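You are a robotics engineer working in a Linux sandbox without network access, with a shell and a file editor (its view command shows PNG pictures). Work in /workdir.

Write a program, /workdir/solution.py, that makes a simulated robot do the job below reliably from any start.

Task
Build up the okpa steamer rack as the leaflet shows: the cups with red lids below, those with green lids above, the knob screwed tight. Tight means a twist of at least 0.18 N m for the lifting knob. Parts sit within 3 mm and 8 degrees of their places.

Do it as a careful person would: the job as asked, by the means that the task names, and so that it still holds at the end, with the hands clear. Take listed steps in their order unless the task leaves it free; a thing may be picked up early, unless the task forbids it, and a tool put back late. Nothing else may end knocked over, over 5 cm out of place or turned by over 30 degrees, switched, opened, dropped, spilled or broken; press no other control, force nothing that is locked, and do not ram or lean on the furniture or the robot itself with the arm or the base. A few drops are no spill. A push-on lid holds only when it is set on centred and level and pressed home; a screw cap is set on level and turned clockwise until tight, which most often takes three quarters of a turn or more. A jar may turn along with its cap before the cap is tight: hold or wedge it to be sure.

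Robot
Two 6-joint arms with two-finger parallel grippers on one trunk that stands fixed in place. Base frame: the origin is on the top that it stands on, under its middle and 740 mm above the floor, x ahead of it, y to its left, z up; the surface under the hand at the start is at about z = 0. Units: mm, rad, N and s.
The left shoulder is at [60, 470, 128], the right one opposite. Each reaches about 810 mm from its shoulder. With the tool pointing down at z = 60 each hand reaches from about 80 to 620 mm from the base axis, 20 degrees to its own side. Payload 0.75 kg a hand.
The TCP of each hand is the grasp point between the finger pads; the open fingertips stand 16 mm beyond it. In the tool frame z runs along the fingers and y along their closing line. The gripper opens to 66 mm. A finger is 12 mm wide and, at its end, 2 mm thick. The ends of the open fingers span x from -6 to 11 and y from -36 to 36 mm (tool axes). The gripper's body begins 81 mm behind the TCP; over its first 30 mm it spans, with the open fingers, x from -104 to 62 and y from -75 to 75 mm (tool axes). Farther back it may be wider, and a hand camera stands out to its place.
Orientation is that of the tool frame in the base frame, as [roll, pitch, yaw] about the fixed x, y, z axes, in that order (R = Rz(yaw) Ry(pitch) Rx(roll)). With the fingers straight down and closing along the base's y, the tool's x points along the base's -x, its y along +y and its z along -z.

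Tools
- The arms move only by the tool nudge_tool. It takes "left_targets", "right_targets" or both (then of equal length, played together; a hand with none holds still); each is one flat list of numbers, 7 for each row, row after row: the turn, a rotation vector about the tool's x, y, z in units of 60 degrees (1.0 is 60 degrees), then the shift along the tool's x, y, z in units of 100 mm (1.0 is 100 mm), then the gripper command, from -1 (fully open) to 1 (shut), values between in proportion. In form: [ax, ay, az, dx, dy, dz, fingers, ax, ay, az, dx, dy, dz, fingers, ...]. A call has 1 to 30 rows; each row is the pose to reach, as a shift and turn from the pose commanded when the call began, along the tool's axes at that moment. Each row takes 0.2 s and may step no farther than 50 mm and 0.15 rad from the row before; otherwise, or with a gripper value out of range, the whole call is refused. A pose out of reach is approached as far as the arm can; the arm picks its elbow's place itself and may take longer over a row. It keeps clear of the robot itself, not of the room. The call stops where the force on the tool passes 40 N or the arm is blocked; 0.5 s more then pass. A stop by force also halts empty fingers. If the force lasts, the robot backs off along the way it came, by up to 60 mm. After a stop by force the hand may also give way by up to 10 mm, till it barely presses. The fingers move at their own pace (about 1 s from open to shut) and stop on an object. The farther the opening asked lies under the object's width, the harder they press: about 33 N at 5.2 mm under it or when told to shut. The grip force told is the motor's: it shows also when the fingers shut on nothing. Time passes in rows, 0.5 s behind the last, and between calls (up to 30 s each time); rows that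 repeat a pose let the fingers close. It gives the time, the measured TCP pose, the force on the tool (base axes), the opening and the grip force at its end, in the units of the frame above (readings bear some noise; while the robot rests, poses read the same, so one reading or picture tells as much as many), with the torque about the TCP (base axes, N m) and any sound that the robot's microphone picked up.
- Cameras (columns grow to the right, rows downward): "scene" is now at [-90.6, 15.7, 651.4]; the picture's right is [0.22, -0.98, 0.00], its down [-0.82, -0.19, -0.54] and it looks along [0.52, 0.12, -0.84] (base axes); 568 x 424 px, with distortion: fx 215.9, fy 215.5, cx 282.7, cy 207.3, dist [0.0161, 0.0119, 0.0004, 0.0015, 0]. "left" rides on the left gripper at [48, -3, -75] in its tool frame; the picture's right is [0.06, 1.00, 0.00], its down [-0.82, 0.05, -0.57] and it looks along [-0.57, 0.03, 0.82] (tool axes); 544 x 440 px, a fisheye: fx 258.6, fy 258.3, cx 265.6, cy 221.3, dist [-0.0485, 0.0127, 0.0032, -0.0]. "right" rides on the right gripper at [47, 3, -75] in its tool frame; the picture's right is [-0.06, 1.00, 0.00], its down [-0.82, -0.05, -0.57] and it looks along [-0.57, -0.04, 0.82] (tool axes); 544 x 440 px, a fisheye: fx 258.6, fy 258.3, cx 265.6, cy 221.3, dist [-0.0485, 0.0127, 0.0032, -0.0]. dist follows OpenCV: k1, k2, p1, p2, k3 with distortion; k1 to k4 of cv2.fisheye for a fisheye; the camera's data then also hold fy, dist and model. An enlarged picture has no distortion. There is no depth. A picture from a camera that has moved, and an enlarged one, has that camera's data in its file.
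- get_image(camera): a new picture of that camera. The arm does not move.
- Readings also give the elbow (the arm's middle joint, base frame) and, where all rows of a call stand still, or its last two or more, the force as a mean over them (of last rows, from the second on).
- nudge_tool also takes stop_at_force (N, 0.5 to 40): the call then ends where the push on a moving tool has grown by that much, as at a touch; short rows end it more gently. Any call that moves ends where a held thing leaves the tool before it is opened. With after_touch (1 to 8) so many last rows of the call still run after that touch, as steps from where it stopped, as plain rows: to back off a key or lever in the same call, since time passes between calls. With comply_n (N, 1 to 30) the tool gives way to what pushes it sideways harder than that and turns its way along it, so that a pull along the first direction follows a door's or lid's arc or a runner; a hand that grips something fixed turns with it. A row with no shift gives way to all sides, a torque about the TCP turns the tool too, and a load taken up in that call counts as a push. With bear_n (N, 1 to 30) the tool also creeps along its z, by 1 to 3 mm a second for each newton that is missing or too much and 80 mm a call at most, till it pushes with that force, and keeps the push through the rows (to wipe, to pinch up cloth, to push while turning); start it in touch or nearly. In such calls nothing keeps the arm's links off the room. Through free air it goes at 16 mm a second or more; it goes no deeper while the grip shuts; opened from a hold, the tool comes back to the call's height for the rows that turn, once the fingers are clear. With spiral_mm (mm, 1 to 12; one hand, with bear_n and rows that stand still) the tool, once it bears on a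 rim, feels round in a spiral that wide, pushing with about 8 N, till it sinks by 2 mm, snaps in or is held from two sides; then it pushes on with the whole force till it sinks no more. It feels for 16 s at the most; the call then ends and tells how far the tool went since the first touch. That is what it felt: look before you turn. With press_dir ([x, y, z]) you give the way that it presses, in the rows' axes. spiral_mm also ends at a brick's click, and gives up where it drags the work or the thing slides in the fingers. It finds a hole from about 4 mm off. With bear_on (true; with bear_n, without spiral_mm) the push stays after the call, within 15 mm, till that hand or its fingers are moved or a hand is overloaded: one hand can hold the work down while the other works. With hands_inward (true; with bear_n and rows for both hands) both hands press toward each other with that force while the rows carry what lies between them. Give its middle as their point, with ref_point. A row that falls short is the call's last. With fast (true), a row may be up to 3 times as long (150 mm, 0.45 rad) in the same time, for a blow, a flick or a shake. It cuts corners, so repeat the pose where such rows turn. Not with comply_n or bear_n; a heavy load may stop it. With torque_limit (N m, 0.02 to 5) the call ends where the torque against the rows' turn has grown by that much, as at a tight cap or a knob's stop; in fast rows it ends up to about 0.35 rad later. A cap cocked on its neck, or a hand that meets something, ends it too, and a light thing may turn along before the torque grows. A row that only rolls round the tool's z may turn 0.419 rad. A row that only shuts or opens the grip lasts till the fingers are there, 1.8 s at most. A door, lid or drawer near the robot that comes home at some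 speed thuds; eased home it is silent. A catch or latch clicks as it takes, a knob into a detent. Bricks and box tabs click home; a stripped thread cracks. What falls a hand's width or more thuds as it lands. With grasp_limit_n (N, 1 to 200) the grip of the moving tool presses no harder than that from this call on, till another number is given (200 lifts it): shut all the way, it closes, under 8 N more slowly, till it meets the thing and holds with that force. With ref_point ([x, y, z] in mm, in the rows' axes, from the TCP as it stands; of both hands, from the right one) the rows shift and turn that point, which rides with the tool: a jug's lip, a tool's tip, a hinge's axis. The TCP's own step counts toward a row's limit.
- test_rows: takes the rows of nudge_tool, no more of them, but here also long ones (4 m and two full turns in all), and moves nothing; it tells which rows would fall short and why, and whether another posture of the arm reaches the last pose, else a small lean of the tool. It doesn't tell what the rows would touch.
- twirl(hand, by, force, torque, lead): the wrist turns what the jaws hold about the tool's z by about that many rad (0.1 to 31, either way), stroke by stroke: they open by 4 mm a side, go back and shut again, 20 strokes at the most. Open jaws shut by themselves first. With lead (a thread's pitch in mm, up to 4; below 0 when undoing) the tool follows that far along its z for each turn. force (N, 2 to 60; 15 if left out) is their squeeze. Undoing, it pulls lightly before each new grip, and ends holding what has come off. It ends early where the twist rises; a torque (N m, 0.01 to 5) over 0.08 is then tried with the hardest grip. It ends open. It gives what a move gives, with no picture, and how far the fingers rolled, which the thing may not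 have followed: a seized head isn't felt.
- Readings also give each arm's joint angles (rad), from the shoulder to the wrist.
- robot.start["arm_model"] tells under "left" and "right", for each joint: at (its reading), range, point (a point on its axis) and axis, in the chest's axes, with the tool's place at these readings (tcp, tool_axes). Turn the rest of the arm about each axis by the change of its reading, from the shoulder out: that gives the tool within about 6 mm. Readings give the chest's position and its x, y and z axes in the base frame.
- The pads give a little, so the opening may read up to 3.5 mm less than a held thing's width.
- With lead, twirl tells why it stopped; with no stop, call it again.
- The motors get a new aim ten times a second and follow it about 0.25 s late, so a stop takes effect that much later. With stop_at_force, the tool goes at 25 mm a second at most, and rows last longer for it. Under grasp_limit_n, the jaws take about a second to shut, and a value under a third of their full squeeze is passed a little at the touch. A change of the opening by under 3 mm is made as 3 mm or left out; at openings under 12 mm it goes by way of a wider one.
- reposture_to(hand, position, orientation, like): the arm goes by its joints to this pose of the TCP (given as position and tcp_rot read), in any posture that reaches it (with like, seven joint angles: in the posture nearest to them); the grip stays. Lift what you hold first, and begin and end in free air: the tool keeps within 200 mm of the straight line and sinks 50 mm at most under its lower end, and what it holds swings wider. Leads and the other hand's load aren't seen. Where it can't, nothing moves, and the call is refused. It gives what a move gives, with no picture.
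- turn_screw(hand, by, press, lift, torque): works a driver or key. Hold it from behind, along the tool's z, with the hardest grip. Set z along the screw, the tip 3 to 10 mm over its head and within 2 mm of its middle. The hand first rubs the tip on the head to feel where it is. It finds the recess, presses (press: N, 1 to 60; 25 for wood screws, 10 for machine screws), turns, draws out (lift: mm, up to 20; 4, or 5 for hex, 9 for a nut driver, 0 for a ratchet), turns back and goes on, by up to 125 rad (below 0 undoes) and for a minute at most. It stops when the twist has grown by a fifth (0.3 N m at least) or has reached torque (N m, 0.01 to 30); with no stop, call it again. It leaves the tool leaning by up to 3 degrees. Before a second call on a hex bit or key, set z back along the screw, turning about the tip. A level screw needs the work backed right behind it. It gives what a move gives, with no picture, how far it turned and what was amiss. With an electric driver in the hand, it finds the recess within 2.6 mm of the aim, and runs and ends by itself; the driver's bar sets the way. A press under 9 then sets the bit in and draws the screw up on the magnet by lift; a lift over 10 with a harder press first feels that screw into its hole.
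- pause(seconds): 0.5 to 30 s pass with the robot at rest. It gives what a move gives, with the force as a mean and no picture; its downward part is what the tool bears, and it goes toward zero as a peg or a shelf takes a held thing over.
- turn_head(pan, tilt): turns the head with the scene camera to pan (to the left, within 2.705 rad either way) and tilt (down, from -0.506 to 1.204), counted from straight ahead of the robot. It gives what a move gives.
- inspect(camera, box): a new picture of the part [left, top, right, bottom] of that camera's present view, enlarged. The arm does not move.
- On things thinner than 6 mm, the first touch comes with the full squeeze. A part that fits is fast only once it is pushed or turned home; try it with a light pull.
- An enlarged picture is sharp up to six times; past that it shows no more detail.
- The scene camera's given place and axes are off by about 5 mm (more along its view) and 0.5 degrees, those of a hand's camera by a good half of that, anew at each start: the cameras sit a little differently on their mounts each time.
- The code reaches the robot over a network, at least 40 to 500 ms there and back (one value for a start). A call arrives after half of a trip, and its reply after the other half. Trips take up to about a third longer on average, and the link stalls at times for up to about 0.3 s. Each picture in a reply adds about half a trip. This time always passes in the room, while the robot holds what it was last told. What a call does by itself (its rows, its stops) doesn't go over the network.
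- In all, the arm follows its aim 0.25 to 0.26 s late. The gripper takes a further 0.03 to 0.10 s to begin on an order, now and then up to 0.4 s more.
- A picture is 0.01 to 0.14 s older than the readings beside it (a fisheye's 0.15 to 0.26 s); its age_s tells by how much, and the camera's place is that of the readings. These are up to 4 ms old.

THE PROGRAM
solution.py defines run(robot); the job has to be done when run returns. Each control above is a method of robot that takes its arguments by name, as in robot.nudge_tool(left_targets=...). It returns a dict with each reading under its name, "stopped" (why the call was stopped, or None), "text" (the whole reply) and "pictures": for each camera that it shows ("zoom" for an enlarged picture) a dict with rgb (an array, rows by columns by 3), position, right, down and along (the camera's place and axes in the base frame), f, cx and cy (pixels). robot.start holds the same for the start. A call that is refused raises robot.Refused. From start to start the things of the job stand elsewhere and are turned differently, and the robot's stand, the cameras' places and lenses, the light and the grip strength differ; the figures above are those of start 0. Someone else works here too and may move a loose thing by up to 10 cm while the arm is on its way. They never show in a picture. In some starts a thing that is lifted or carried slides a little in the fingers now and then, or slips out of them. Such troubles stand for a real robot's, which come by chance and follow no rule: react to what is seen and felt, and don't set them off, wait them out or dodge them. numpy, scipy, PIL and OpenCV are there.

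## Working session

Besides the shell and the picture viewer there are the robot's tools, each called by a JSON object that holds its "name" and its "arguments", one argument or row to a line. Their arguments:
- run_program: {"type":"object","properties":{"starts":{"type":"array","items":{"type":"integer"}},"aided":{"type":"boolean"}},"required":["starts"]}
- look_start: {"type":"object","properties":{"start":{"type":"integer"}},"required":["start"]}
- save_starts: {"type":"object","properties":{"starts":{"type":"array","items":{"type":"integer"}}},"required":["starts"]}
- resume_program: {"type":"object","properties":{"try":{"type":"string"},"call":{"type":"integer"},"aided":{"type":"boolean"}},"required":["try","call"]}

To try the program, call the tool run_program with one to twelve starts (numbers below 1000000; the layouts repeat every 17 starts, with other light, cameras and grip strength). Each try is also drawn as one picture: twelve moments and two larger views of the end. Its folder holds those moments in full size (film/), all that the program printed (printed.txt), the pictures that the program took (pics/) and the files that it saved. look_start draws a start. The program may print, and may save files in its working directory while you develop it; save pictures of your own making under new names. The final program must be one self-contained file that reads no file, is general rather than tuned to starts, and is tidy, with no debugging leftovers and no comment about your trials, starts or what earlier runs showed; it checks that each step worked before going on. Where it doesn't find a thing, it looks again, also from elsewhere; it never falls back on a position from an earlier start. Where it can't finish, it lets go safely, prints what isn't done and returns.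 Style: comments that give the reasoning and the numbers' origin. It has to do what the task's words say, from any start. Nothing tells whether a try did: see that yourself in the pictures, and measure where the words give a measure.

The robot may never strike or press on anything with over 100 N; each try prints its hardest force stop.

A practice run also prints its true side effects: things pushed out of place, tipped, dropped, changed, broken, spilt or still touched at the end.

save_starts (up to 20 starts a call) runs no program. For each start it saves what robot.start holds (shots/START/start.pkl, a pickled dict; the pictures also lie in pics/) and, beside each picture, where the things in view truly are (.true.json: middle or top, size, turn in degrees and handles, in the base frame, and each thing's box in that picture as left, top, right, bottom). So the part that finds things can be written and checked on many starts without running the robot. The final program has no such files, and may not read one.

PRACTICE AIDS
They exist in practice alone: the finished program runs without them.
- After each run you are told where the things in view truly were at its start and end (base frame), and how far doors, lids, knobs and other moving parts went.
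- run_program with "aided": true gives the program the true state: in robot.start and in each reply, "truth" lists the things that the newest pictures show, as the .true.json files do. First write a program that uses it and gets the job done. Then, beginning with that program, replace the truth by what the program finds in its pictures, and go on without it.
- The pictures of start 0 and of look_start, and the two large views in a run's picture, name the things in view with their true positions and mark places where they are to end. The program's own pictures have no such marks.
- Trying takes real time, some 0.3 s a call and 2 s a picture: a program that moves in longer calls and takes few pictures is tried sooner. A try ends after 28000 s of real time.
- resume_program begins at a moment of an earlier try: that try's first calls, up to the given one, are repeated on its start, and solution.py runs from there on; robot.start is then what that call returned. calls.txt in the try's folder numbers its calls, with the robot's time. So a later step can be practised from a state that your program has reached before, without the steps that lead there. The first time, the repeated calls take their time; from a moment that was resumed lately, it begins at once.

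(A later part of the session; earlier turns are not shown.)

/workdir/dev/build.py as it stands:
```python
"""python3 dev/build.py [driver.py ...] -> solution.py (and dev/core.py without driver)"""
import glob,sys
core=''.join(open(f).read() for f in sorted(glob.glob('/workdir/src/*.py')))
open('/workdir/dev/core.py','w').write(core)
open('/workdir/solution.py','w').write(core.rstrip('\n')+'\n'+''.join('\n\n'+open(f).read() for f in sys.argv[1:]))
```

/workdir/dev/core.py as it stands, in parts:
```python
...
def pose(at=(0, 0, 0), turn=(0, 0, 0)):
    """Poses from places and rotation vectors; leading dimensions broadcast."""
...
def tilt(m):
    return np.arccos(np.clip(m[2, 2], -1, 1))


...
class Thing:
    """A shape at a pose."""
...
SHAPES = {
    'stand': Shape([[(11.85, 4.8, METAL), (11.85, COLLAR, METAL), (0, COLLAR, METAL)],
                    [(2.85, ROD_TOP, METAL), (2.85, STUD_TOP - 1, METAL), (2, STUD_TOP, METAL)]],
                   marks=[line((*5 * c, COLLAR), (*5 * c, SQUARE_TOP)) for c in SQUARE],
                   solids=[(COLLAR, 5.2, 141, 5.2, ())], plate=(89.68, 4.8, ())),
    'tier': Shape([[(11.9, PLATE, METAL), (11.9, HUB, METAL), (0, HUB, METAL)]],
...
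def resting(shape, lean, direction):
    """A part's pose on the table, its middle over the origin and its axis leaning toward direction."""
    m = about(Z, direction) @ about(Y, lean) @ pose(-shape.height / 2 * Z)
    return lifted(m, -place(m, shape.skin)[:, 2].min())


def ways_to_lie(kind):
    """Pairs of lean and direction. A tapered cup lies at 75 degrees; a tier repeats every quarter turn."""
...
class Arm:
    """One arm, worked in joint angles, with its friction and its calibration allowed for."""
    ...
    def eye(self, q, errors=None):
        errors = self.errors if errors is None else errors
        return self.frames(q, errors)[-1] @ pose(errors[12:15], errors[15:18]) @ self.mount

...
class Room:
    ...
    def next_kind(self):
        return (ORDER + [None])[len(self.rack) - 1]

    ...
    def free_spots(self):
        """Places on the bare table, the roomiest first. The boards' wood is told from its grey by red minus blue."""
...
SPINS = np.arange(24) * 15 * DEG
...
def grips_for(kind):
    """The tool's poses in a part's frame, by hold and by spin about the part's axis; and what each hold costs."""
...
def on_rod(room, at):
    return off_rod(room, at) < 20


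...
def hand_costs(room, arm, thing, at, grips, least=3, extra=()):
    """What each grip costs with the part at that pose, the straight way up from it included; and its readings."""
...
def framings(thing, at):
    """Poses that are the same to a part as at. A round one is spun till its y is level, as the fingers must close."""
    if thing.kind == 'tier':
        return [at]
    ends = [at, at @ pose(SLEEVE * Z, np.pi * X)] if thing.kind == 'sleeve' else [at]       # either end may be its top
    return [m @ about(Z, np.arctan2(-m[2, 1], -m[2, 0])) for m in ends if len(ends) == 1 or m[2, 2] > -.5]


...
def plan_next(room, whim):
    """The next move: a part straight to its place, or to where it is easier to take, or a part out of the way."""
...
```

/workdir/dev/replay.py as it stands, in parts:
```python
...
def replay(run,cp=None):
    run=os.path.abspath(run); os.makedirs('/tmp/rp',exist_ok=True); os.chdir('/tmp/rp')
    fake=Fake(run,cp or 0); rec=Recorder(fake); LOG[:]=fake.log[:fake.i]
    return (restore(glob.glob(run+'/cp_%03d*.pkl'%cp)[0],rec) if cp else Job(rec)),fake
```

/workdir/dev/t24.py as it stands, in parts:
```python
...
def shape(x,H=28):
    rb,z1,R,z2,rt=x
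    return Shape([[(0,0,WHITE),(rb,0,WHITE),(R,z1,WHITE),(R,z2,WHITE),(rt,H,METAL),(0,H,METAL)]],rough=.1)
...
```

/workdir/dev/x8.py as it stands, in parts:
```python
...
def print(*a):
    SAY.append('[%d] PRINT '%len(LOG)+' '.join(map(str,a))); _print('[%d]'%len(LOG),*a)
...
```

View /workdir/runs/025_start102/film.png

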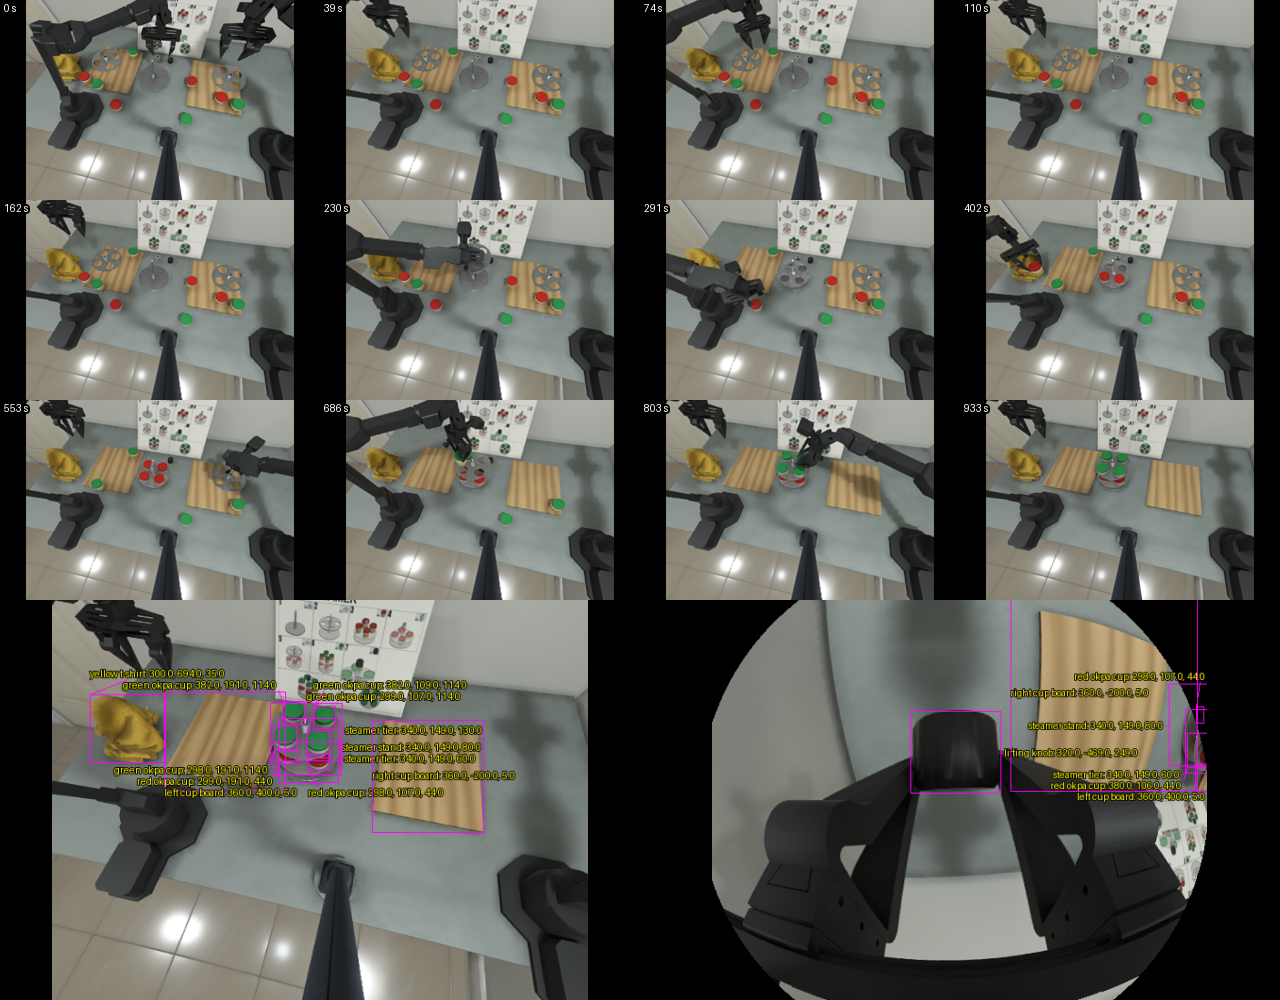

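View /workdir/runs/025_start104/film.png

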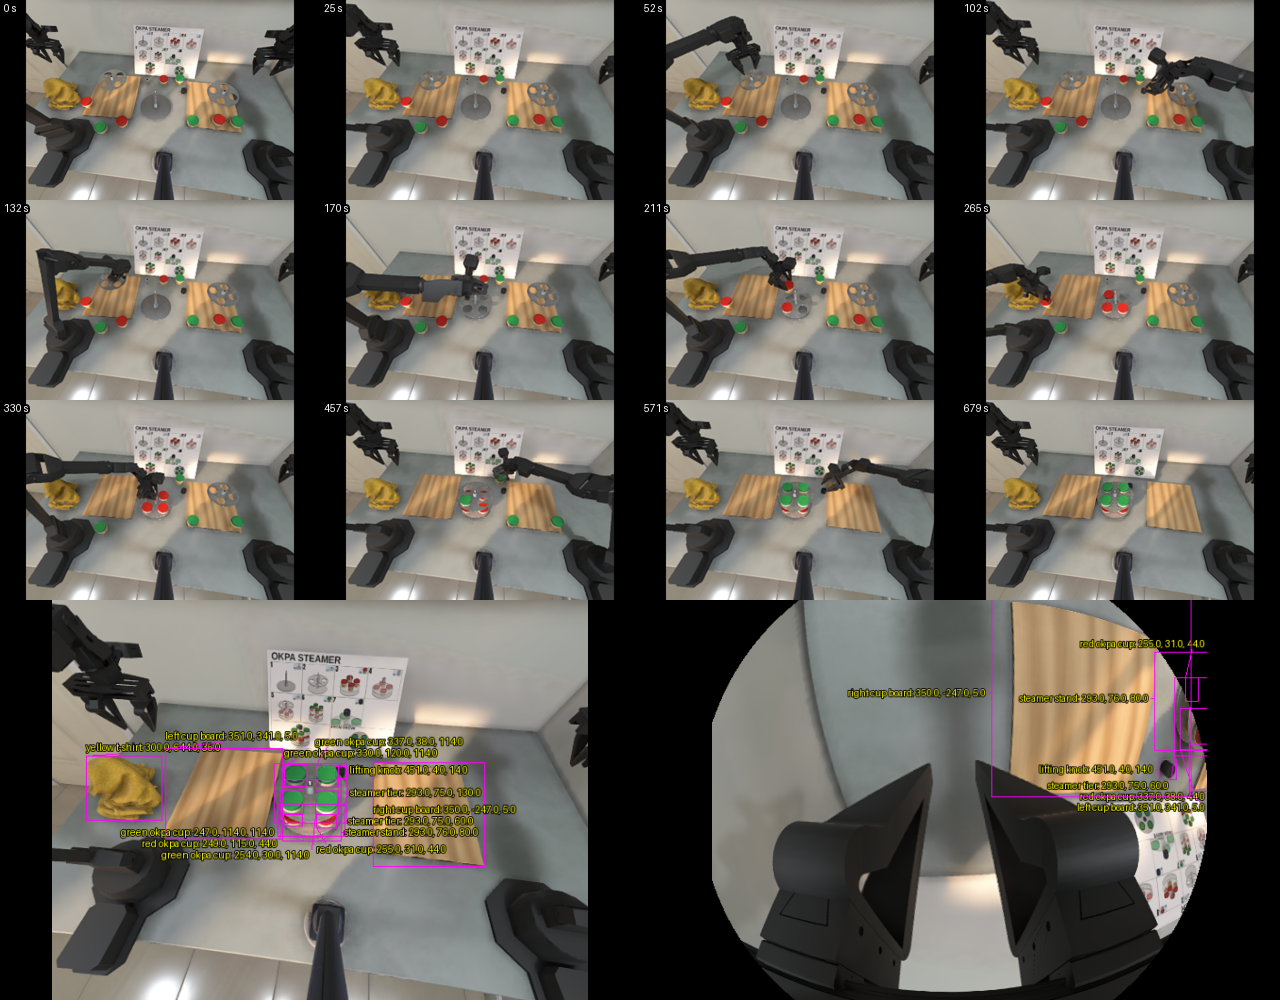

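```bash
cd /workdir && ls runs/025_start102/pics | tail -n 230 | grep png | tr '\n' ' '; echo; ls runs/025_start104/pics | tail -n 260 | grep png | tr '\n' ' '; echo; cat mont.py; cat dev/replay.py; cat dev/rec.py; cat dev/dbg.py; cat dev/x8.py
```

```text
497_left.png 498_zoom.png 500_left.png 501_zoom.png 505_left.png 507_zoom.png 508_zoom.png 510_left.png 511_zoom.png 513_left.png 514_zoom.png 516_left.png 517_zoom.png 520_left.png 521_zoom.png 524_zoom.png 527_right.png 528_zoom.png 531_right.png 532_zoom.png 537_right.png 538_zoom.png 539_zoom.png 541_right.png 542_zoom.png 544_right.png 545_zoom.png 547_right.png 548_zoom.png 552_right.png 553_zoom.png 557_right.png 558_zoom.png 559_zoom.png 561_right.png 562_zoom.png 564_right.png 565_zoom.png 569_right.png 570_zoom.png 571_zoom.png 573_right.png 574_zoom.png 578_zoom.png 579_zoom.png 580_zoom.png 581_zoom.png 582_zoom.png 583_zoom.png 585_zoom.png 586_zoom.png 587_zoom.png 590_zoom.png 591_zoom.png 592_zoom.png 593_zoom.png 594_zoom.png 595_zoom.png 596_zoom.png 597_zoom.png 598_zoom.png 601_zoom.png 602_zoom.png 603_zoom.png 604_zoom.png 605_zoom.png 606_zoom.png 607_zoom.png 608_zoom.png 609_zoom.png 612_zoom.png 613_zoom.png 614_zoom.png 615_zoom.png 616_zoom.png 617_zoom.png 618_zoom.png 619_zoom.png 620_zoom.png 624_zoom.png 625_zoom.png 626_zoom.png 627_zoom.png 628_zoom.png 629_zoom.png 630_zoom.png 631_zoom.png 632_zoom.png 635_zoom.png 636_zoom.png 637_zoom.png 638_zoom.png 639_zoom.png 640_zoom.png 641_zoom.png 642_zoom.png 643_zoom.png 646_zoom.png 647_zoom.png 648_zoom.png 649_zoom.png 650_zoom.png 651_zoom.png 652_zoom.png 653_zoom.png 654_zoom.png 657_zoom.png 658_zoom.png 659_zoom.png 660_zoom.png 661_zoom.png 662_zoom.png 663_zoom.png 664_zoom.png 665_zoom.png 
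426_zoom.png 428_right.png 429_zoom.png 432_right.png 433_zoom.png 437_right.png 438_zoom.png 439_zoom.png 441_right.png 442_zoom.png 444_right.png 445_zoom.png 447_right.png 448_zoom.png 451_right.png 452_zoom.png 455_zoom.png 458_right.png 459_zoom.png 461_right.png 462_zoom.png 466_right.png 467_zoom.png 468_zoom.png 470_right.png 471_zoom.png 473_right.png 474_zoom.png 479_right.png 480_zoom.png 484_right.png 485_zoom.png 487_zoom.png 490_right.png 491_zoom.png 493_right.png 494_zoom.png 498_right.png 499_zoom.png 500_zoom.png 502_right.png 503_zoom.png 505_right.png 506_zoom.png 509_right.png 510_zoom.png 512_right.png 513_zoom.png 515_right.png 516_zoom.png 524_right.png 525_zoom.png 526_zoom.png 528_right.png 529_zoom.png 532_right.png 533_zoom.png 542_zoom.png 543_zoom.png 544_zoom.png 545_zoom.png 546_zoom.png 547_zoom.png 548_zoom.png 549_zoom.png 550_zoom.png 551_zoom.png 555_zoom.png 556_zoom.png 557_zoom.png 558_zoom.png 559_zoom.png 560_zoom.png 561_zoom.png 562_zoom.png 563_zoom.png 566_zoom.png 567_zoom.png 568_zoom.png 569_zoom.png 570_zoom.png 571_zoom.png 572_zoom.png 573_zoom.png 574_zoom.png 577_zoom.png 578_zoom.png 579_zoom.png 580_zoom.png 581_zoom.png 582_zoom.png 583_zoom.png 584_zoom.png 585_zoom.png 589_zoom.png 590_zoom.png 591_zoom.png 592_zoom.png 593_zoom.png 594_zoom.png 595_zoom.png 596_zoom.png 597_zoom.png 600_zoom.png 601_zoom.png 602_zoom.png 603_zoom.png 604_zoom.png 605_zoom.png 606_zoom.png 607_zoom.png 608_zoom.png 611_zoom.png 612_zoom.png 613_zoom.png 614_zoom.png 615_zoom.png 616_zoom.png 617_zoom.png 618_zoom.png 619_zoom.png 623_zoom.png 624_zoom.png 625_zoom.png 626_zoom.png 627_zoom.png 628_zoom.png 629_zoom.png 630_zoom.png 631_zoom.png 
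import sys
from PIL import Image, ImageDraw
def mont(files,out,cols=3,scale=1.0):
    ims=[Image.open(f).convert('RGB') for f in files]
    if scale!=1: ims=[i.resize((int(i.width*scale),int(i.height*scale)),Image.LANCZOS) for i in ims]
    w=max(i.width for i in ims);h=max(i.height for i in ims)
    rows=(len(ims)+cols-1)//cols
    m=Image.new('RGB',(w*cols,h*rows))
    for k,i in enumerate(ims):
        ImageDraw.Draw(i).text((3,3),files[k].split('/')[-1],fill=(255,255,0))
        m.paste(i,(w*(k%cols),h*(k//cols)))
    m.save(out)
if __name__=='__main__':
    mont(sys.argv[4:],sys.argv[1],int(sys.argv[2]),float(sys.argv[3]))
"""offline replay of a run: from replay import *; job,rec=replay('runs/008_start46', cp=None)"""
import sys,glob,json,os,pickle
sys.path.insert(0,'/workdir/dev')
exec(open('/workdir/dev/core.py').read()); exec(open('/workdir/dev/dbg.py').read()); exec(open('/workdir/dev/rec.py').read())
class End(Exception): pass
class Fake:
    class Refused(Exception): pass
    def __init__(s,run,at=0):
        s.run=run; s.log=pickle.load(open(run+'/log.pkl','rb')); s.i=at
        s.files=sorted(glob.glob(run+'/pics/*.png'),key=lambda f:(int(os.path.basename(f).split('_')[0]),f)); s.byc={}
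        k=len(s.files)-sum(len(r['pictures']) for n,kw,r in s.log)
        for i,(n,kw,r) in enumerate(s.log):
            for c in r['pictures']: s.byc[i,c]=s.files[k]; k+=1
        s.start=s.first()
    def rgb(s,f): return cv2.imread(f)[...,::-1].copy()
    def first(s):
        st=pickle.load(open(s.run+'/start.pkl','rb'))
        for c,p in st['pictures'].items():
            f=glob.glob(s.run+'/pics/000_%s.png'%c)
            if f: p['rgb']=s.rgb(f[0])
        return st
    def __getattr__(s,name):
        def call(**kw):
            if s.i>=len(s.log) or s.log[s.i][0]!=name: raise End('log has %s at %d, asked %s'%(s.log[s.i][0] if s.i<len(s.log) else None,s.i,name))
            r=dict(s.log[s.i][2]); r['pictures']={c:dict(p,rgb=s.rgb(s.byc[s.i,c])) for c,p in r['pictures'].items()}; s.i+=1
            return r
        return call
def replay(run,cp=None):
    run=os.path.abspath(run); os.makedirs('/tmp/rp',exist_ok=True); os.chdir('/tmp/rp')
    fake=Fake(run,cp or 0); rec=Recorder(fake); LOG[:]=fake.log[:fake.i]
    return (restore(glob.glob(run+'/cp_%03d*.pkl'%cp)[0],rec) if cp else Job(rec)),fake
# ---- development only: recorder, checkpoints, overlays
import pickle, time, os, io
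LOG=[]
SAY=[]
def say(*a):
    SAY.append('[%d] '%len(LOG)+' '.join(map(str,a)))
    if 'End' in globals(): print(SAY[-1])
def finish():
    pickle.dump(LOG,open('log.pkl','wb')); open('say.txt','w').write('\n'.join(SAY)+'\n')
class Recorder:
    def __init__(s,robot): s.r=robot; s.start=robot.start; s.Refused=robot.Refused; s.truth=robot.start.get('truth'); pickle.dump(dict(robot.start,pictures={k:{a:b for a,b in p.items() if a!='rgb'} for k,p in robot.start['pictures'].items()}),open('start.pkl','wb'))
    def __getattr__(s,name):
        f=getattr(s.r,name)
        def call(**kw):
            r=f(**kw); small=dict(r); small['pictures']={k:{a:b for a,b in p.items() if a!='rgb'} for k,p in r.get('pictures',{}).items()}
            LOG.append((name,kw,small))
            if r.get('truth'): s.truth=r['truth']
            if r.get('sound'): say('SOUND',r['sound'])
            if r.get('stopped') and 'torque grew' not in r['stopped']: say('STOP',name,r['stopped'])
            return r
        return call
_blocks=FINGER+[b for _,b in BODY]
class _P(pickle.Pickler):
    def persistent_id(s,o):
        if isinstance(o,Recorder): return 'robot'
        if isinstance(o,Shape):
            for k,v in SHAPES.items():
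                if v is o: return k
        if isinstance(o,type) and o.__name__ in('Job','Room','Arm','Thing','View','Block'): return 'class '+o.__name__
class _U(pickle.Unpickler):
    def persistent_load(s,i): return s.robot if i=='robot' else globals().get('_'+i[6:],globals()[i[6:]]) if i.startswith('class ') else SHAPES[i]
def checkpoint(job,tag=''):
    with open('cp_%03d%s.pkl'%(len(LOG),tag),'wb') as f: _P(f).dump(job)
def restore(path,robot):
    u=_U(open(path,'rb')); u.robot=robot; return u.load()
_fit=fit; LAST={}
def fit(views,things,freedoms,others=(),span=8):
    LAST.update(views=views,things=things,others=others); return _fit(views,things,freedoms,others,span)
_look=Room.look
def look(self,arm,part=None,*a,**k):
    r0=self.rack[0].pose; p0=part.pose if part else None; g0=arm.grip
    d=_look(self,arm,part,*a,**k)
    ims=[overlay(v,self.rack*k.get('rack',0)+([part] if part else []),LAST['others'],1) for v in LAST['views']]
    H=max(i.shape[0] for i in ims); savepic('look_%03d.jpg'%len(LOG),np.hstack([np.pad(i,((0,H-i.shape[0]),(0,0),(0,0))) for i in ims]))
    if VERBOSE:
        g=gap(arm.tool(),inv(d)@arm.tool()); o='look %s drift %s %s'%(arm.name[0],g[:3].round(1),(g[3:]/DEG).round(1))
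        if k.get('rack'): g=gap(r0,self.rack[0].pose); o+=' | stand %.2f by %s %s'%(sum(t.support*t.shown for t in self.rack)/sum(t.shown for t in self.rack),g[:3].round(1),(g[3:]/DEG).round(1))
        if k.get('rack') and len(self.rack)>1: o+=' hd %.1f askew %.1f'%(np.degrees(wrap(heading(self.rack[0].pose),np.pi/2)),np.degrees(wrap(heading(inv(self.rack[0].pose)@self.top_plate().pose),np.pi/2)))+' true '+' '.join('%d'%((x['yaw']+45)%90-45) for x in self.robot.truth or [] if 'stand' in x['name'] or 'tier' in x['name'] and x['centre'][2] in(60,130))
        if part and part is arm.load: g=gap(np.eye(4),inv(arm.grip)@g0); o+=' | load %.2f by %s %s'%(arm.load.support,g[:3].round(1),(g[3:]/DEG).round(1))
        elif part: g=gap(p0,part.pose); o+=' | %s %.2f by %s %s'%(part.kind,part.support,g[:3].round(1),(g[3:]/DEG).round(1))
        elif self.rack[-1].kind=='knob': o+=' | knob %.2f %s'%(self.rack[-1].support,P(inv(self.rack[0].pose)@self.rack[-1].pose))
        say(o)
    return d
Room.look=look
_follow=Arm.follow
def follow(self,path,*a,**k):
    _follow(self,path,*a,**k)
    if VERBOSE>1:
        g=gap(self.tool(path[-1]),self.tool()); say('move',self.name[0],len(path),'z %.1f'%self.tool()[2,3],'miss',g[:3].round(1),(g[3:]/DEG).round(1),'F',self.reply[self.name+'_ft_force'],'w',self.width,self.reply[self.name+'_grip_force'])
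Arm.follow=follow
VERBOSE=1
def sounds():
    for i,(n,k,r) in enumerate(LOG):
        if r.get('sound') or r.get('sounds'): print('sound',i+1,r.get('sound') or r.get('sounds'))
_dip=Arm.dip
def dip(self,d):
    r=_dip(self,d)
    if VERBOSE and self.load: say('dip %.0f -> %.1f'%(d,r),P(inv(JOB[0].room.rack[0].pose)@self.load.pose),self.reply[self.name+'_ft_force'])
    return r
Arm.dip=dip
JOB=[]
_accept=Room.accept
def accept(self,thing):
    if thing.kind==self.next_kind():
        off=min((inv(g)@thing.pose for g in self.places()),key=lambda m:norm(m[:3,3]))
        if norm(off[:3,3])<60: say('ACCEPT?',thing.kind,'%.2f'%thing.support,P(off))
    return _accept(self,thing)
Room.accept=accept
_trim=Arm.trim
def trim(self,goal,within):
    n=len(LOG); f=lambda:(lambda g:'%s %s'%(g[:2].round(1),(g[3:]/DEG).round(1)))(gap(self.tool(self.dipped(self.q,(self.tool()-goal)[2,3])),goal))
    a=f(); r=_trim(self,goal,within)
    if VERBOSE and len(LOG)>n: say('trim',len(LOG)-n,a,'->',f())
    return r
Arm.trim=trim
_roll=Arm.roll
def roll(self,angle,*a,**k):
    q=self.q; r=_roll(self,angle,*a,**k)
    if k: say('roll %.1f went %.2f'%(angle,self.q[5]-q[5]),k,r,P(self.tool()),self.width,self.reply[self.name+'_ft_force'],[(x['centre'],x['yaw']) for x in self.reply.get('truth') or [] if 'knob' in x['name'] or 'stand' in x['name']])
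    return r
Arm.roll=roll
def overlay(view,things,others=(),sc=2,crop=True):
    im=cv2.resize(np.clip(view.rgb,0,255).astype(np.uint8),None,fx=sc,fy=sc,interpolation=cv2.INTER_CUBIC)
    im=(255*(im/255.)**.8).astype(np.uint8)
    for t in things:
        P,uv,n,c,ro,sh=view.outline(t,(*things,*others))
        if not len(uv): continue
        o,w=view.crossings(uv,n,c,3); ok=((abs(o)<1.3)&(w>.2)).any(1)
        for u,k in zip(uv,ok):
            cv2.circle(im,tuple(int(a) for a in ((u+.5)*sc-.5)*16),18,(0,255,255) if k else (255,0,255),-1,cv2.LINE_AA,4)
    return im
def savepic(name,im): cv2.imwrite(name,im[...,::-1],[cv2.IMWRITE_JPEG_QUALITY,90] if name.endswith('jpg') else [])
def P(m): return '[%s | tilt %.2f,%.2f hd %.1f]'%(np.round(m[:3,3],1),np.degrees(m[0,2]),np.degrees(m[1,2]),np.degrees(heading(m)))
np.set_printoptions(precision=2,suppress=True,linewidth=200)
# full run with logging
_add=Job.add_part
def add_part(self):
    checkpoint(self); _add(self)
Job.add_part=add_part
_tighten=Job.tighten
def tighten(self):
    checkpoint(self); _tighten(self)
Job.tighten=tighten
_take=Job.take
def take(self,mv):
    say('TAKE',mv.thing.kind,mv.arm.name,'cost %.1f'%mv.cost,'at',P(mv.start),'lean %.0f'%np.degrees(np.arctan2(np.cross(mv.grip[:3,2],mv.grip[:3,1])[2],-mv.grip[2,2])),'t %.0f'%mv.arm.reply['time_s'],'real %.0f cpu %.0f'%(time.time()-T0,time.process_time()))
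    _take(self,mv); say('width',mv.arm.width)
Job.take=take
_over=Job.look_over
def look_over(self):
    checkpoint(self,'o'); _over(self); r=self.room
    say('SEEN missing',r.missing(),'sightings',[len(a.sightings) for a in r.arms],' '.join('%s(%d,%d,%d%s)'%(t.kind[0],*t.middle,'' if tilt(t.pose)<.1 else ' t%d'%np.degrees(tilt(t.pose))) for t in r.things if t not in r.rack[1:]))
    savepic('plan_%03d.jpg'%len(LOG),overlay(r.plan,r.things,(),1))
Job.look_over=look_over
_print=print
def print(*a):
    SAY.append('[%d] PRINT '%len(LOG)+' '.join(map(str,a))); _print('[%d]'%len(LOG),*a)
T0=time.time()
_run=run; _Job=Job
def truth(rec,*keys): return [(x['name'][:9],x['centre'],x['yaw'],x['tilt']) for x in rec.truth or [] if any(k in x['name'] for k in keys)]
def twirl_log(rec):
    for i,(n,k,r) in enumerate(LOG):
        if n=='twirl': print(i+1,k,[l for l in r['text'].split('\n') if not l.startswith(('left_','right_','chest','head'))],r['stopped'],[(x['name'][:9],x['centre'],x['yaw']) for x in r.get('truth') or [] if 'knob' in x['name'] or 'stand' in x['name']])
def run(robot):
    global Job
    rec=Recorder(robot)
    job=restore(RESUME,rec) if 'RESUME' in globals() else _Job(rec); JOB.append(job)
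    try:
        Job=lambda robot: job
        _cls=_Job
        _run(rec)
    finally:
        twirl_log(rec); print('real %.0f cpu %.0f'%(time.time()-T0,time.process_time())); finish()
```

```bash
cd /workdir && p=runs/025_start102/pics; python3 mont.py /tmp/a.png 4 0.6 $p/569_right.png $p/570_zoom.png $p/573_right.png $p/574_zoom.png; p=runs/025_start104/pics; python3 mont.py /tmp/b.png 4 0.6 $p/528_right.png $p/529_zoom.png $p/532_right.png $p/533_zoom.png $p/550_zoom.png $p/551_zoom.png $p/562_zoom.png $p/563_zoom.png; ls $p | sed -n '1,12p'; cat $p/532_right.json; ls runs/025_start104/pics/53* runs/025_start104/pics/54*
```

```text
000_left.json
000_left.png
000_right.json
000_right.png
000_scene.json
000_scene.png
008_zoom.json
008_zoom.png
009_zoom.json
009_zoom.png
010_zoom.json
010_zoom.png
{"position": [450.8, -172.2, 76.7], "right": [-0.9623, -0.2657, 0.0592], "down": [0.0176, 0.1563, 0.9876], "along": [-0.2716, 0.9513, -0.1457], "f": 258.6, "cx": 265.6, "cy": 221.3, "fy": 258.3, "dist": [-0.0485, 0.0127, 0.0032, -0.0], "model": "fisheye", "age_s": 0.191}runs/025_start104/pics/532_right.json
runs/025_start104/pics/532_right.png
runs/025_start104/pics/533_zoom.json
runs/025_start104/pics/533_zoom.png
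runs/025_start104/pics/542_zoom.json
runs/025_start104/pics/542_zoom.png
runs/025_start104/pics/543_zoom.json
runs/025_start104/pics/543_zoom.png
runs/025_start104/pics/544_zoom.json
runs/025_start104/pics/544_zoom.png
runs/025_start104/pics/545_zoom.json
runs/025_start104/pics/545_zoom.png
runs/025_start104/pics/546_zoom.json
runs/025_start104/pics/546_zoom.png
runs/025_start104/pics/547_zoom.json
runs/025_start104/pics/547_zoom.png
runs/025_start104/pics/548_zoom.json
runs/025_start104/pics/548_zoom.png
runs/025_start104/pics/549_zoom.json
runs/025_start104/pics/549_zoom.png
```

View /tmp/a.png

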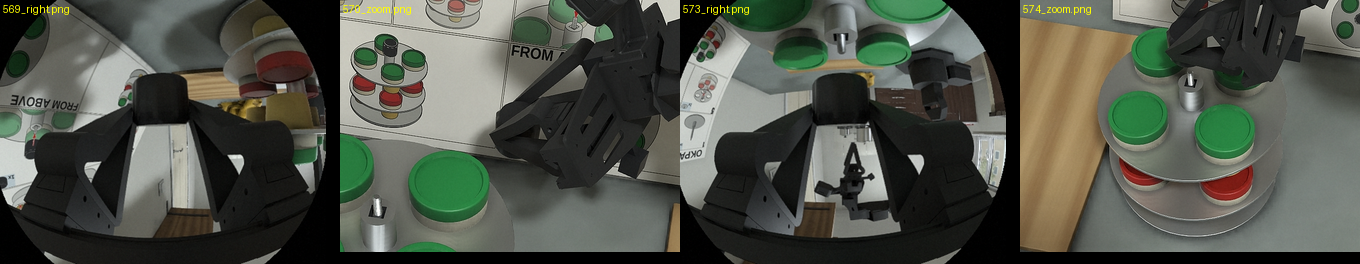

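View /tmp/b.png

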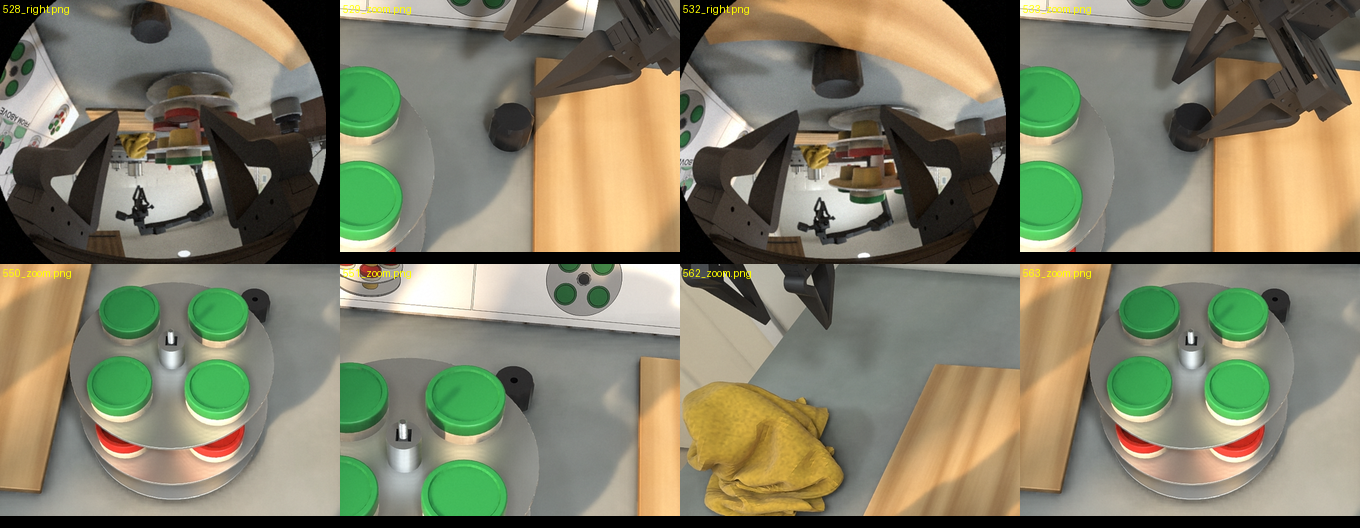

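```bash
cd /workdir && ls dev; ls runs | tail -n 32 | tr '\n' ' '; echo; ls runs/024_start65 | tr '\n' ' '; echo; cat dev/x12.py; python3 mont.py /tmp/a.png 2 1.2 runs/025_start102/pics/573_right.png runs/025_start102/pics/574_zoom.png; cat runs/025_start102/pics/574_zoom.json
```

```text
an1.py
an2.py
an3.py
an4.py
an5.py
an6.py
an7.py
an8.py
an9.py
build.py
calls.py
col.py
core.py
core_old.py
dbg.py
grips.py
kin0.py
lay.py
moves.py
plot.py
rec.py
replay.py
sub.py
t1.py
t10.py
t11.py
t12.py
t13.py
t14.py
t15.py
t16.py
t17.py
t18.py
t19.py
t2.py
t20.py
t21.py
t22.py
t23.py
t24.py
t25.py
t26.py
t27.py
t28.py
t29.py
t3.py
t30.py
t31.py
t32.py
t33.py
t34.py
t35.py
t36.py
t37.py
t4.py
t5.py
t6.py
t7.py
t8.py
t9.py
vis0.py
x1.py
x10.py
x11.py
x12.py
x2.py
x3.py
x4.py
x5.py
x6.py
x7.py
x8.py
x9.py
x_base.py
021_start64 022_start52 022_start53 022_start54 022_start55 022_start56 022_start68 022_start81 023_start57 023_start58 023_start59 023_start60 023_start61 023_start62 023_start85 024_start65 024_start66 024_start67 024_start69 024_start77 024_start80 024_start98 025_start100 025_start101 025_start102 025_start103 025_start104 025_start105 025_start106 025_start107 025_start108 025_start109 
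calls.txt cp_000o.pkl cp_094.pkl cp_134.pkl cp_165.pkl cp_197.pkl cp_226.pkl cp_259.pkl cp_298.pkl cp_338.pkl cp_371.pkl cp_407.pkl cp_445.pkl cp_474.pkl cp_518.pkl film film.png log.pkl look_098.jpg look_101.jpg look_106.jpg look_110.jpg look_114.jpg look_117.jpg look_134.jpg look_142.jpg look_145.jpg look_150.jpg look_154.jpg look_157.jpg look_161.jpg look_165.jpg look_174.jpg look_177.jpg look_183.jpg look_187.jpg look_190.jpg look_193.jpg look_197.jpg look_204.jpg look_207.jpg look_212.jpg look_216.jpg look_219.jpg look_222.jpg look_226.jpg look_233.jpg look_236.jpg look_242.jpg look_246.jpg look_249.jpg look_252.jpg look_255.jpg look_259.jpg look_263.jpg look_266.jpg look_271.jpg look_275.jpg look_279.jpg look_283.jpg look_298.jpg look_302.jpg look_305.jpg look_311.jpg look_315.jpg look_319.jpg look_324.jpg look_338.jpg look_349.jpg look_352.jpg look_357.jpg look_361.jpg look_364.jpg look_367.jpg look_371.jpg look_382.jpg look_385.jpg look_393.jpg look_397.jpg look_400.jpg look_403.jpg look_407.jpg look_416.jpg look_419.jpg look_424.jpg look_428.jpg look_431.jpg look_434.jpg look_441.jpg look_445.jpg look_451.jpg look_454.jpg look_460.jpg look_464.jpg look_467.jpg look_470.jpg look_474.jpg look_479.jpg look_482.jpg look_487.jpg look_491.jpg look_495.jpg look_502.jpg look_507.jpg look_518.jpg look_522.jpg look_525.jpg look_564.jpg pics plan_094.jpg printed.txt say.txt solution.py start.pkl 
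# sets up a test: lays the knob on its side, then turns it (and a cup) upside down
STAND1,STAND2=(336,68),(293,74)
def shove(job,mv):
    job.take(mv); job.put_down(mv.arm,mv.goals); say('NOW',mv.thing.kind,P(mv.thing.pose),mv.thing.support); checkpoint(job,'s')
def upturned(room,thing): return [pose((*s,0))@resting(thing.shape,np.pi,0) for s in room.free_spots()[:8]]
def via(room,thing):
    for mv in plan_moves(room,thing,thing.pose,rests(room,thing,True)):
        if [m for m in plan_moves(room,thing,mv.goals[0],upturned(room,thing)) if m.cost<22]: return mv
_work=_Job.work
def work(job):
    room=job.room; done=[]
    if any('stand' in x['name'] and norm(np.array(x['centre'][:2])-(339,150))<3 for x in job.robot.truth):
        try:
            job.look_over()
            for kind in ('knob','red cup'):
                thing=min(room.loose_parts(kind),key=lambda t:abs(t.middle[1]))
                shove(job,via(room,thing))
                shove(job,plan_moves(room,thing,thing.pose,upturned(room,thing))[0])
                done.append(thing)
            for thing in done: room.things.remove(thing)
        except Trouble as e: print('T',e)
    if any('stand' in x['name'] and norm(np.array(x['centre'][:2])-STAND1)<3 for x in job.robot.truth) or any('stand' in x['name'] and norm(np.array(x['centre'][:2])-STAND2)<3 for x in job.robot.truth):
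        try:
            job.look_over()
            thing=room.loose_parts('knob')[0]
            shove(job,via(room,thing))
            if any('stand' in x['name'] and norm(np.array(x['centre'][:2])-STAND1)<3 for x in job.robot.truth): thing.pose=thing.pose@pose(28*Z,np.pi*X)
            else: room.things.remove(thing)
        except Trouble as e: print('T',e)
    _work(job)
_Job.work=work
{"position": [-97.4, 13.2, 644.2], "right": [0.2064, -0.9785, 0.0], "down": [-0.8768, -0.185, -0.4438], "along": [0.4343, 0.0916, -0.8961], "f": 1148.3, "cx": 344.8, "cy": 459.5, "age_s": 0.032}
```

View /tmp/a.png

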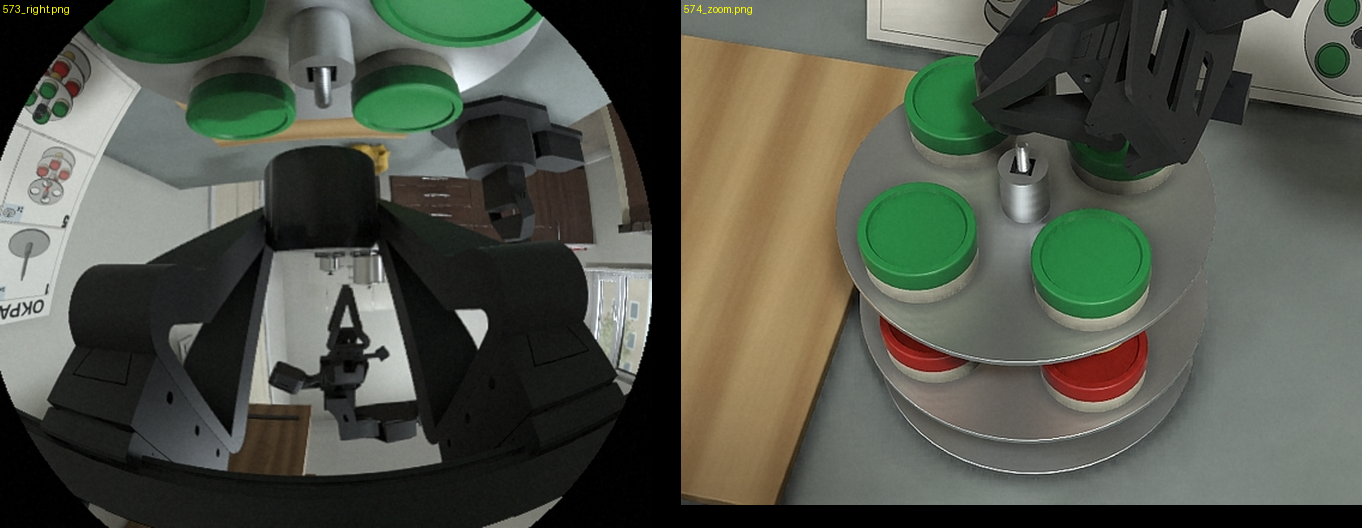

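```bash
cd /workdir && grep -l "BORE\|turn_over" dev/t*.py; cat > dev/t38.py <<'EOF'
"""where can a dropped part be gripped? rack built, knob (or other part) on a grid"""
from replay import *
run=sys.argv[1]; kind=sys.argv[2]
cps=sorted(int(os.path.basename(f)[3:6]) for f in glob.glob('/workdir/'+run+'/cp_???.pkl'))
job,fake=replay('/workdir/'+run,cps[-2]); room=job.room
to=np.array([float(v) for v in sys.argv[3].split(',')])
sh=pose((*(to-room.rack[0].pose[:2,3]),0))
for t in room.rack: t.pose=sh@t.pose
room.things=list(room.rack); print(len(room.rack),room.next_kind())
thing=Thing(SHAPES[kind],np.eye(4),kind); room.things.append(thing)
grips,hc=grips_for(kind)
def best(at):
    return min((hand_costs(room,arm,thing,s,grips)[0]).min() for arm in room.arms for s in framings(thing,at))
lie=ways_to_lie(kind)[-1][0]
for name,ways in (('upright',[(0,0)]),('upturned',[(np.pi,0)]),('lying (of 8 feasible)',[(lie,a) for a in SPINS[::3]])):
    print(name); print('    ',' '.join('%4d'%y for y in np.arange(200,-201,-40)))
    for x in (520,490,460,430,400,340,280,220,180):
        row=[]
        for dy in np.arange(200,-201,-40):
            if np.hypot(x-to[0],dy)<90+thing.shape.radius: row.append('   .'); continue
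            c=np.array([best(pose((x,to[1]+dy,0))@resting(thing.shape,*w)) for w in ways])
            row.append('%4d'%np.isfinite(c).sum() if len(ways)>1 else '   X' if np.isinf(c[0]) else '%4d'%c[0])
        print('%4d'%x,' '.join(row),flush=True)
EOF
cd dev && (time python3 t38.py runs/024_start65 knob 293,74) > /tmp/c1.txt 2>&1 & cd /workdir/dev && python3 t38.py runs/024_start65 knob 340,0 > /tmp/c2.txt 2>&1; wait; cat /tmp/c1.txt /tmp/c2.txt
```

```text
12 knob
upright
      200  160  120   80   40    0  -40  -80 -120 -160 -200
 520    1    1    1    1    1    2    4    3    2    1    1
 490    0    0    1    1    2    4    3    2    1    1    0
 460    0    0    0    0    1    3    2    1    1    0    0
 430    0    0    0    0    1    2    2    1    1    0    0
 400    0    0    0    1    5    .    X    1    0    0    0
 340    0    0    1    .    .    .    .    .    1    0    0
 280    0    0    1    .    .    .    .    .    1    0    0
 220    0    0    1    2    .    .    .    2    1    0    0
 180    0    0    0    1    1    1    1    1    0    0    0
upturned
      200  160  120   80   40    0  -40  -80 -120 -160 -200
 520    1    1    2    3    X    X    X    3    2    1    1
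 490    1    2    2    2    3    4    4    3    2    1    1
 460    1    1    1    1    1    6    2    2    1    1    1
 430    1    1    1    1    1    2    2    1    1    1    1
 400    1    1    1    1    6    .    X    1    1    1    1
 340    1    1    1    .    .    .    .    .    1    1    1
 280    1    1    1    .    .    .    .    .    1    1    1
 220    1    1    1    3    .    .    .    2    1    1    1
 180    1    1    1    1    1    2    2    1    1    1    1
lying (of 8 feasible)
      200  160  120   80   40    0  -40  -80 -120 -160 -200
 520    4    2    2    0    0    0    0    0    2    2    2
 490    6    5    3    3    1    0    0    0    1    2    4
 460    8    8    6    4    3    4    2    2    3    7    7
 430    8    7    5    4    3    1    3    2    4    6    7
 400    8    8    5    4    2    .    0    4    4    7    7
 340    8    6    5    .    .    .    .    .    4    5    7
 280    7    5    2    .    .    .    .    .    4    7    8
 220    7    7    7    2    .    .    .    2    7    8    8
 180    7    7    7    6    4    0    2    3    6    8    8

real	1m50.393s
user	1m50.718s
sys	0m1.180s
12 knob
upright
      200  160  120   80   40    0  -40  -80 -120 -160 -200
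 520    0    1    2    8    X    X    X    8    2    0    0
 490    0    0    1    3    X    X    X    4    1    0    0
 460    0    0    0    1    X    X    X    1    0    0    0
 430    0    0    0    2    .    .    .    2    0    0    0
 400    0    0    1    .    .    .    .    .    1    0    0
 340    0    0    1    .    .    .    .    .    1    0    0
 280    0    0    1    .    .    .    .    .    1    0    0
 220    0    0    0    1    1    1    1    1    0    0    0
 180    0    0    0    0    0    0    0    0    0    0    0
upturned
      200  160  120   80   40    0  -40  -80 -120 -160 -200
 520    1    2    X    X    X    X    X    X    X    2    1
 490    1    2    3    3    X    X    X    4    3    2    1
 460    1    1    1    1    X    X    X    1    1    1    1
 430    1    1    1    1    .    .    .    2    1    1    1
 400    1    1    1    .    .    .    .    .    1    1    1
 340    1    1    1    .    .    .    .    .    1    1    1
 280    1    1    1    .    .    .    .    .    1    1    1
 220    1    1    1    1    1    2    1    1    1    1    1
 180    1    1    1    1    1    1    1    1    1    1    1
lying (of 8 feasible)
      200  160  120   80   40    0  -40  -80 -120 -160 -200
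 520    2    2    1    0    0    0    0    0    1    2    2
 490    4    3    1    0    0    0    0    0    1    3    4
 460    8    5    3    2    0    0    0    2    3    5    8
 430    7    5    3    0    .    .    .    0    3    5    7
 400    7    5    4    .    .    .    .    .    4    5    7
 340    7    4    4    .    .    .    .    .    4    4    7
 280    7    7    7    .    .    .    .    .    7    7    7
 220    8    8    8    7    4    6    4    7    8    7    8
 180    8    8    8    7    7    4    7    7    8    8    8
```

```bash
cd /workdir && cat > dev/t39.py <<'EOF'
"""chain of moves for a dropped knob: run stand knob lean direction"""
from replay import *
import time
def setup(run,to,kind='knob'):
    cps=sorted(int(os.path.basename(f)[3:6]) for f in glob.glob('/workdir/'+run+'/cp_???.pkl'))
    job,fake=replay('/workdir/'+run,cps[-2]); room=job.room
    if to is not None:
        sh=pose((*(np.array(to)-room.rack[0].pose[:2,3]),0))
        for t in room.rack: t.pose=sh@t.pose
    room.things=list(room.rack)
    thing=Thing(SHAPES[kind],np.eye(4),kind); room.things.append(thing)
    Arm.may_reach=lambda self,tool: norm((self.foot-tool)[:2,3])>150
    return room,thing
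def lean_of(mv): return np.degrees(np.arctan2(np.cross(mv.grip[:3,2],mv.grip[:3,1])[2],-mv.grip[2,2]))
def chain_of(room,thing,at):
    thing.pose=at; out=[]
    for i in range(5):
        t=time.time()
        try: mv=plan_next(room,0)
        except Trouble as e: out.append('FAIL %.0fs'%(time.time()-t)); break
        g=mv.goals[0]; done=on_rod(room,g)
        out.append('%s %.0f c%.0f %.0fs -> %s'%(mv.arm.name[0],lean_of(mv),mv.cost,time.time()-t,'RACK' if done else '(%d,%d t%d)'%(*g[:2,3],np.degrees(tilt(g)))))
        if done: break
        thing.pose=g
    return ' | '.join(out)
if __name__=='__main__':
    room,thing=setup('runs/023_start85' if len(sys.argv)<2 else sys.argv[1],(293,75))
    print(np.array(room.free_spots()).round())
    at=pose((451,4,0))@resting(thing.shape,np.pi,0)
    grips,hc=grips_for('knob')
    for arm in room.arms:
        c=hand_costs(room,arm,thing,framings(thing,at)[0],grips)[0]; print(arm.name,c.min(1).round())
    print(chain_of(room,thing,at))
EOF
cd dev && python3 t39.py runs/024_start69; python3 t39.py runs/024_start65
```

```text
[[ 139.  -39.]
 [ 120.  -86.]
 [ 119.  114.]
 [ 461.  121.]
 [ 116.   54.]
 [ 115. -136.]
 [ 114. -186.]
 [ 114. -238.]
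 [ 465.   54.]
 [ 144.   11.]
 [ 402.  -46.]
 [ 189.  -49.]
 [ 159.  146.]
 [ 431.   15.]
 [ 137. -282.]
 [  87.  154.]
 [ 420.  150.]
 [ 354.  -58.]
 [  89.  -46.]
 [ 275.  -71.]
 [ 498.  156.]
 [  79. -274.]]
left [inf inf inf inf inf inf inf inf inf inf inf inf inf inf inf inf inf inf inf inf inf inf inf inf inf]
right [inf inf inf inf inf inf inf inf inf inf inf inf inf inf inf inf inf inf inf inf inf inf inf  2.  2.]
r -130 c10 4s -> (133,-86 t89) | r 90 c8 3s -> (127,-191 t89) | r -45 c6 0s -> RACK
[[ 155.  -88.]
 [ 425.  -91.]
 [ 376. -103.]
 [ 204.  -99.]
 [ 139.  -40.]
 [ 444.  -44.]
 [ 326. -113.]
 [ 255. -110.]
 [ 455.    5.]
 [ 460. -128.]
 [ 134.   10.]
 [ 115. -119.]
 [ 170. -136.]
 [ 110.   55.]
 [ 411. -140.]
 [ 189.  -50.]
 [ 391.  -54.]
 [ 479.  -80.]
 [  99.  -71.]
 [ 136. -271.]
 [ 144.  246.]
 [ 360. -150.]
 [ 290. -148.]
 [ 220. -146.]
 [  91.  218.]
 [ 342.  -65.]
 [ 239.  -63.]
 [  87. -260.]
 [ 292.  -75.]
 [ 490.   41.]
 [  86. -160.]
 [  85.   99.]
 [ 492.  -29.]
 [ 155.  295.]
 [ 495. -164.]
 [ 436.   52.]
 [  79.  169.]]
left [inf inf inf inf inf inf inf inf inf inf inf inf inf inf inf inf inf inf inf inf inf inf inf inf inf]
right [inf inf inf inf inf inf inf inf inf inf inf inf inf inf inf inf inf inf inf inf inf inf inf  2.  2.]
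r -130 c10 2s -> (436,-126 t89) | l -45 c10 0s -> RACK
```

```bash
cd /workdir && python3 dev/build.py dev/dbg.py dev/rec.py dev/x8.py
```

```text
(no output)
```

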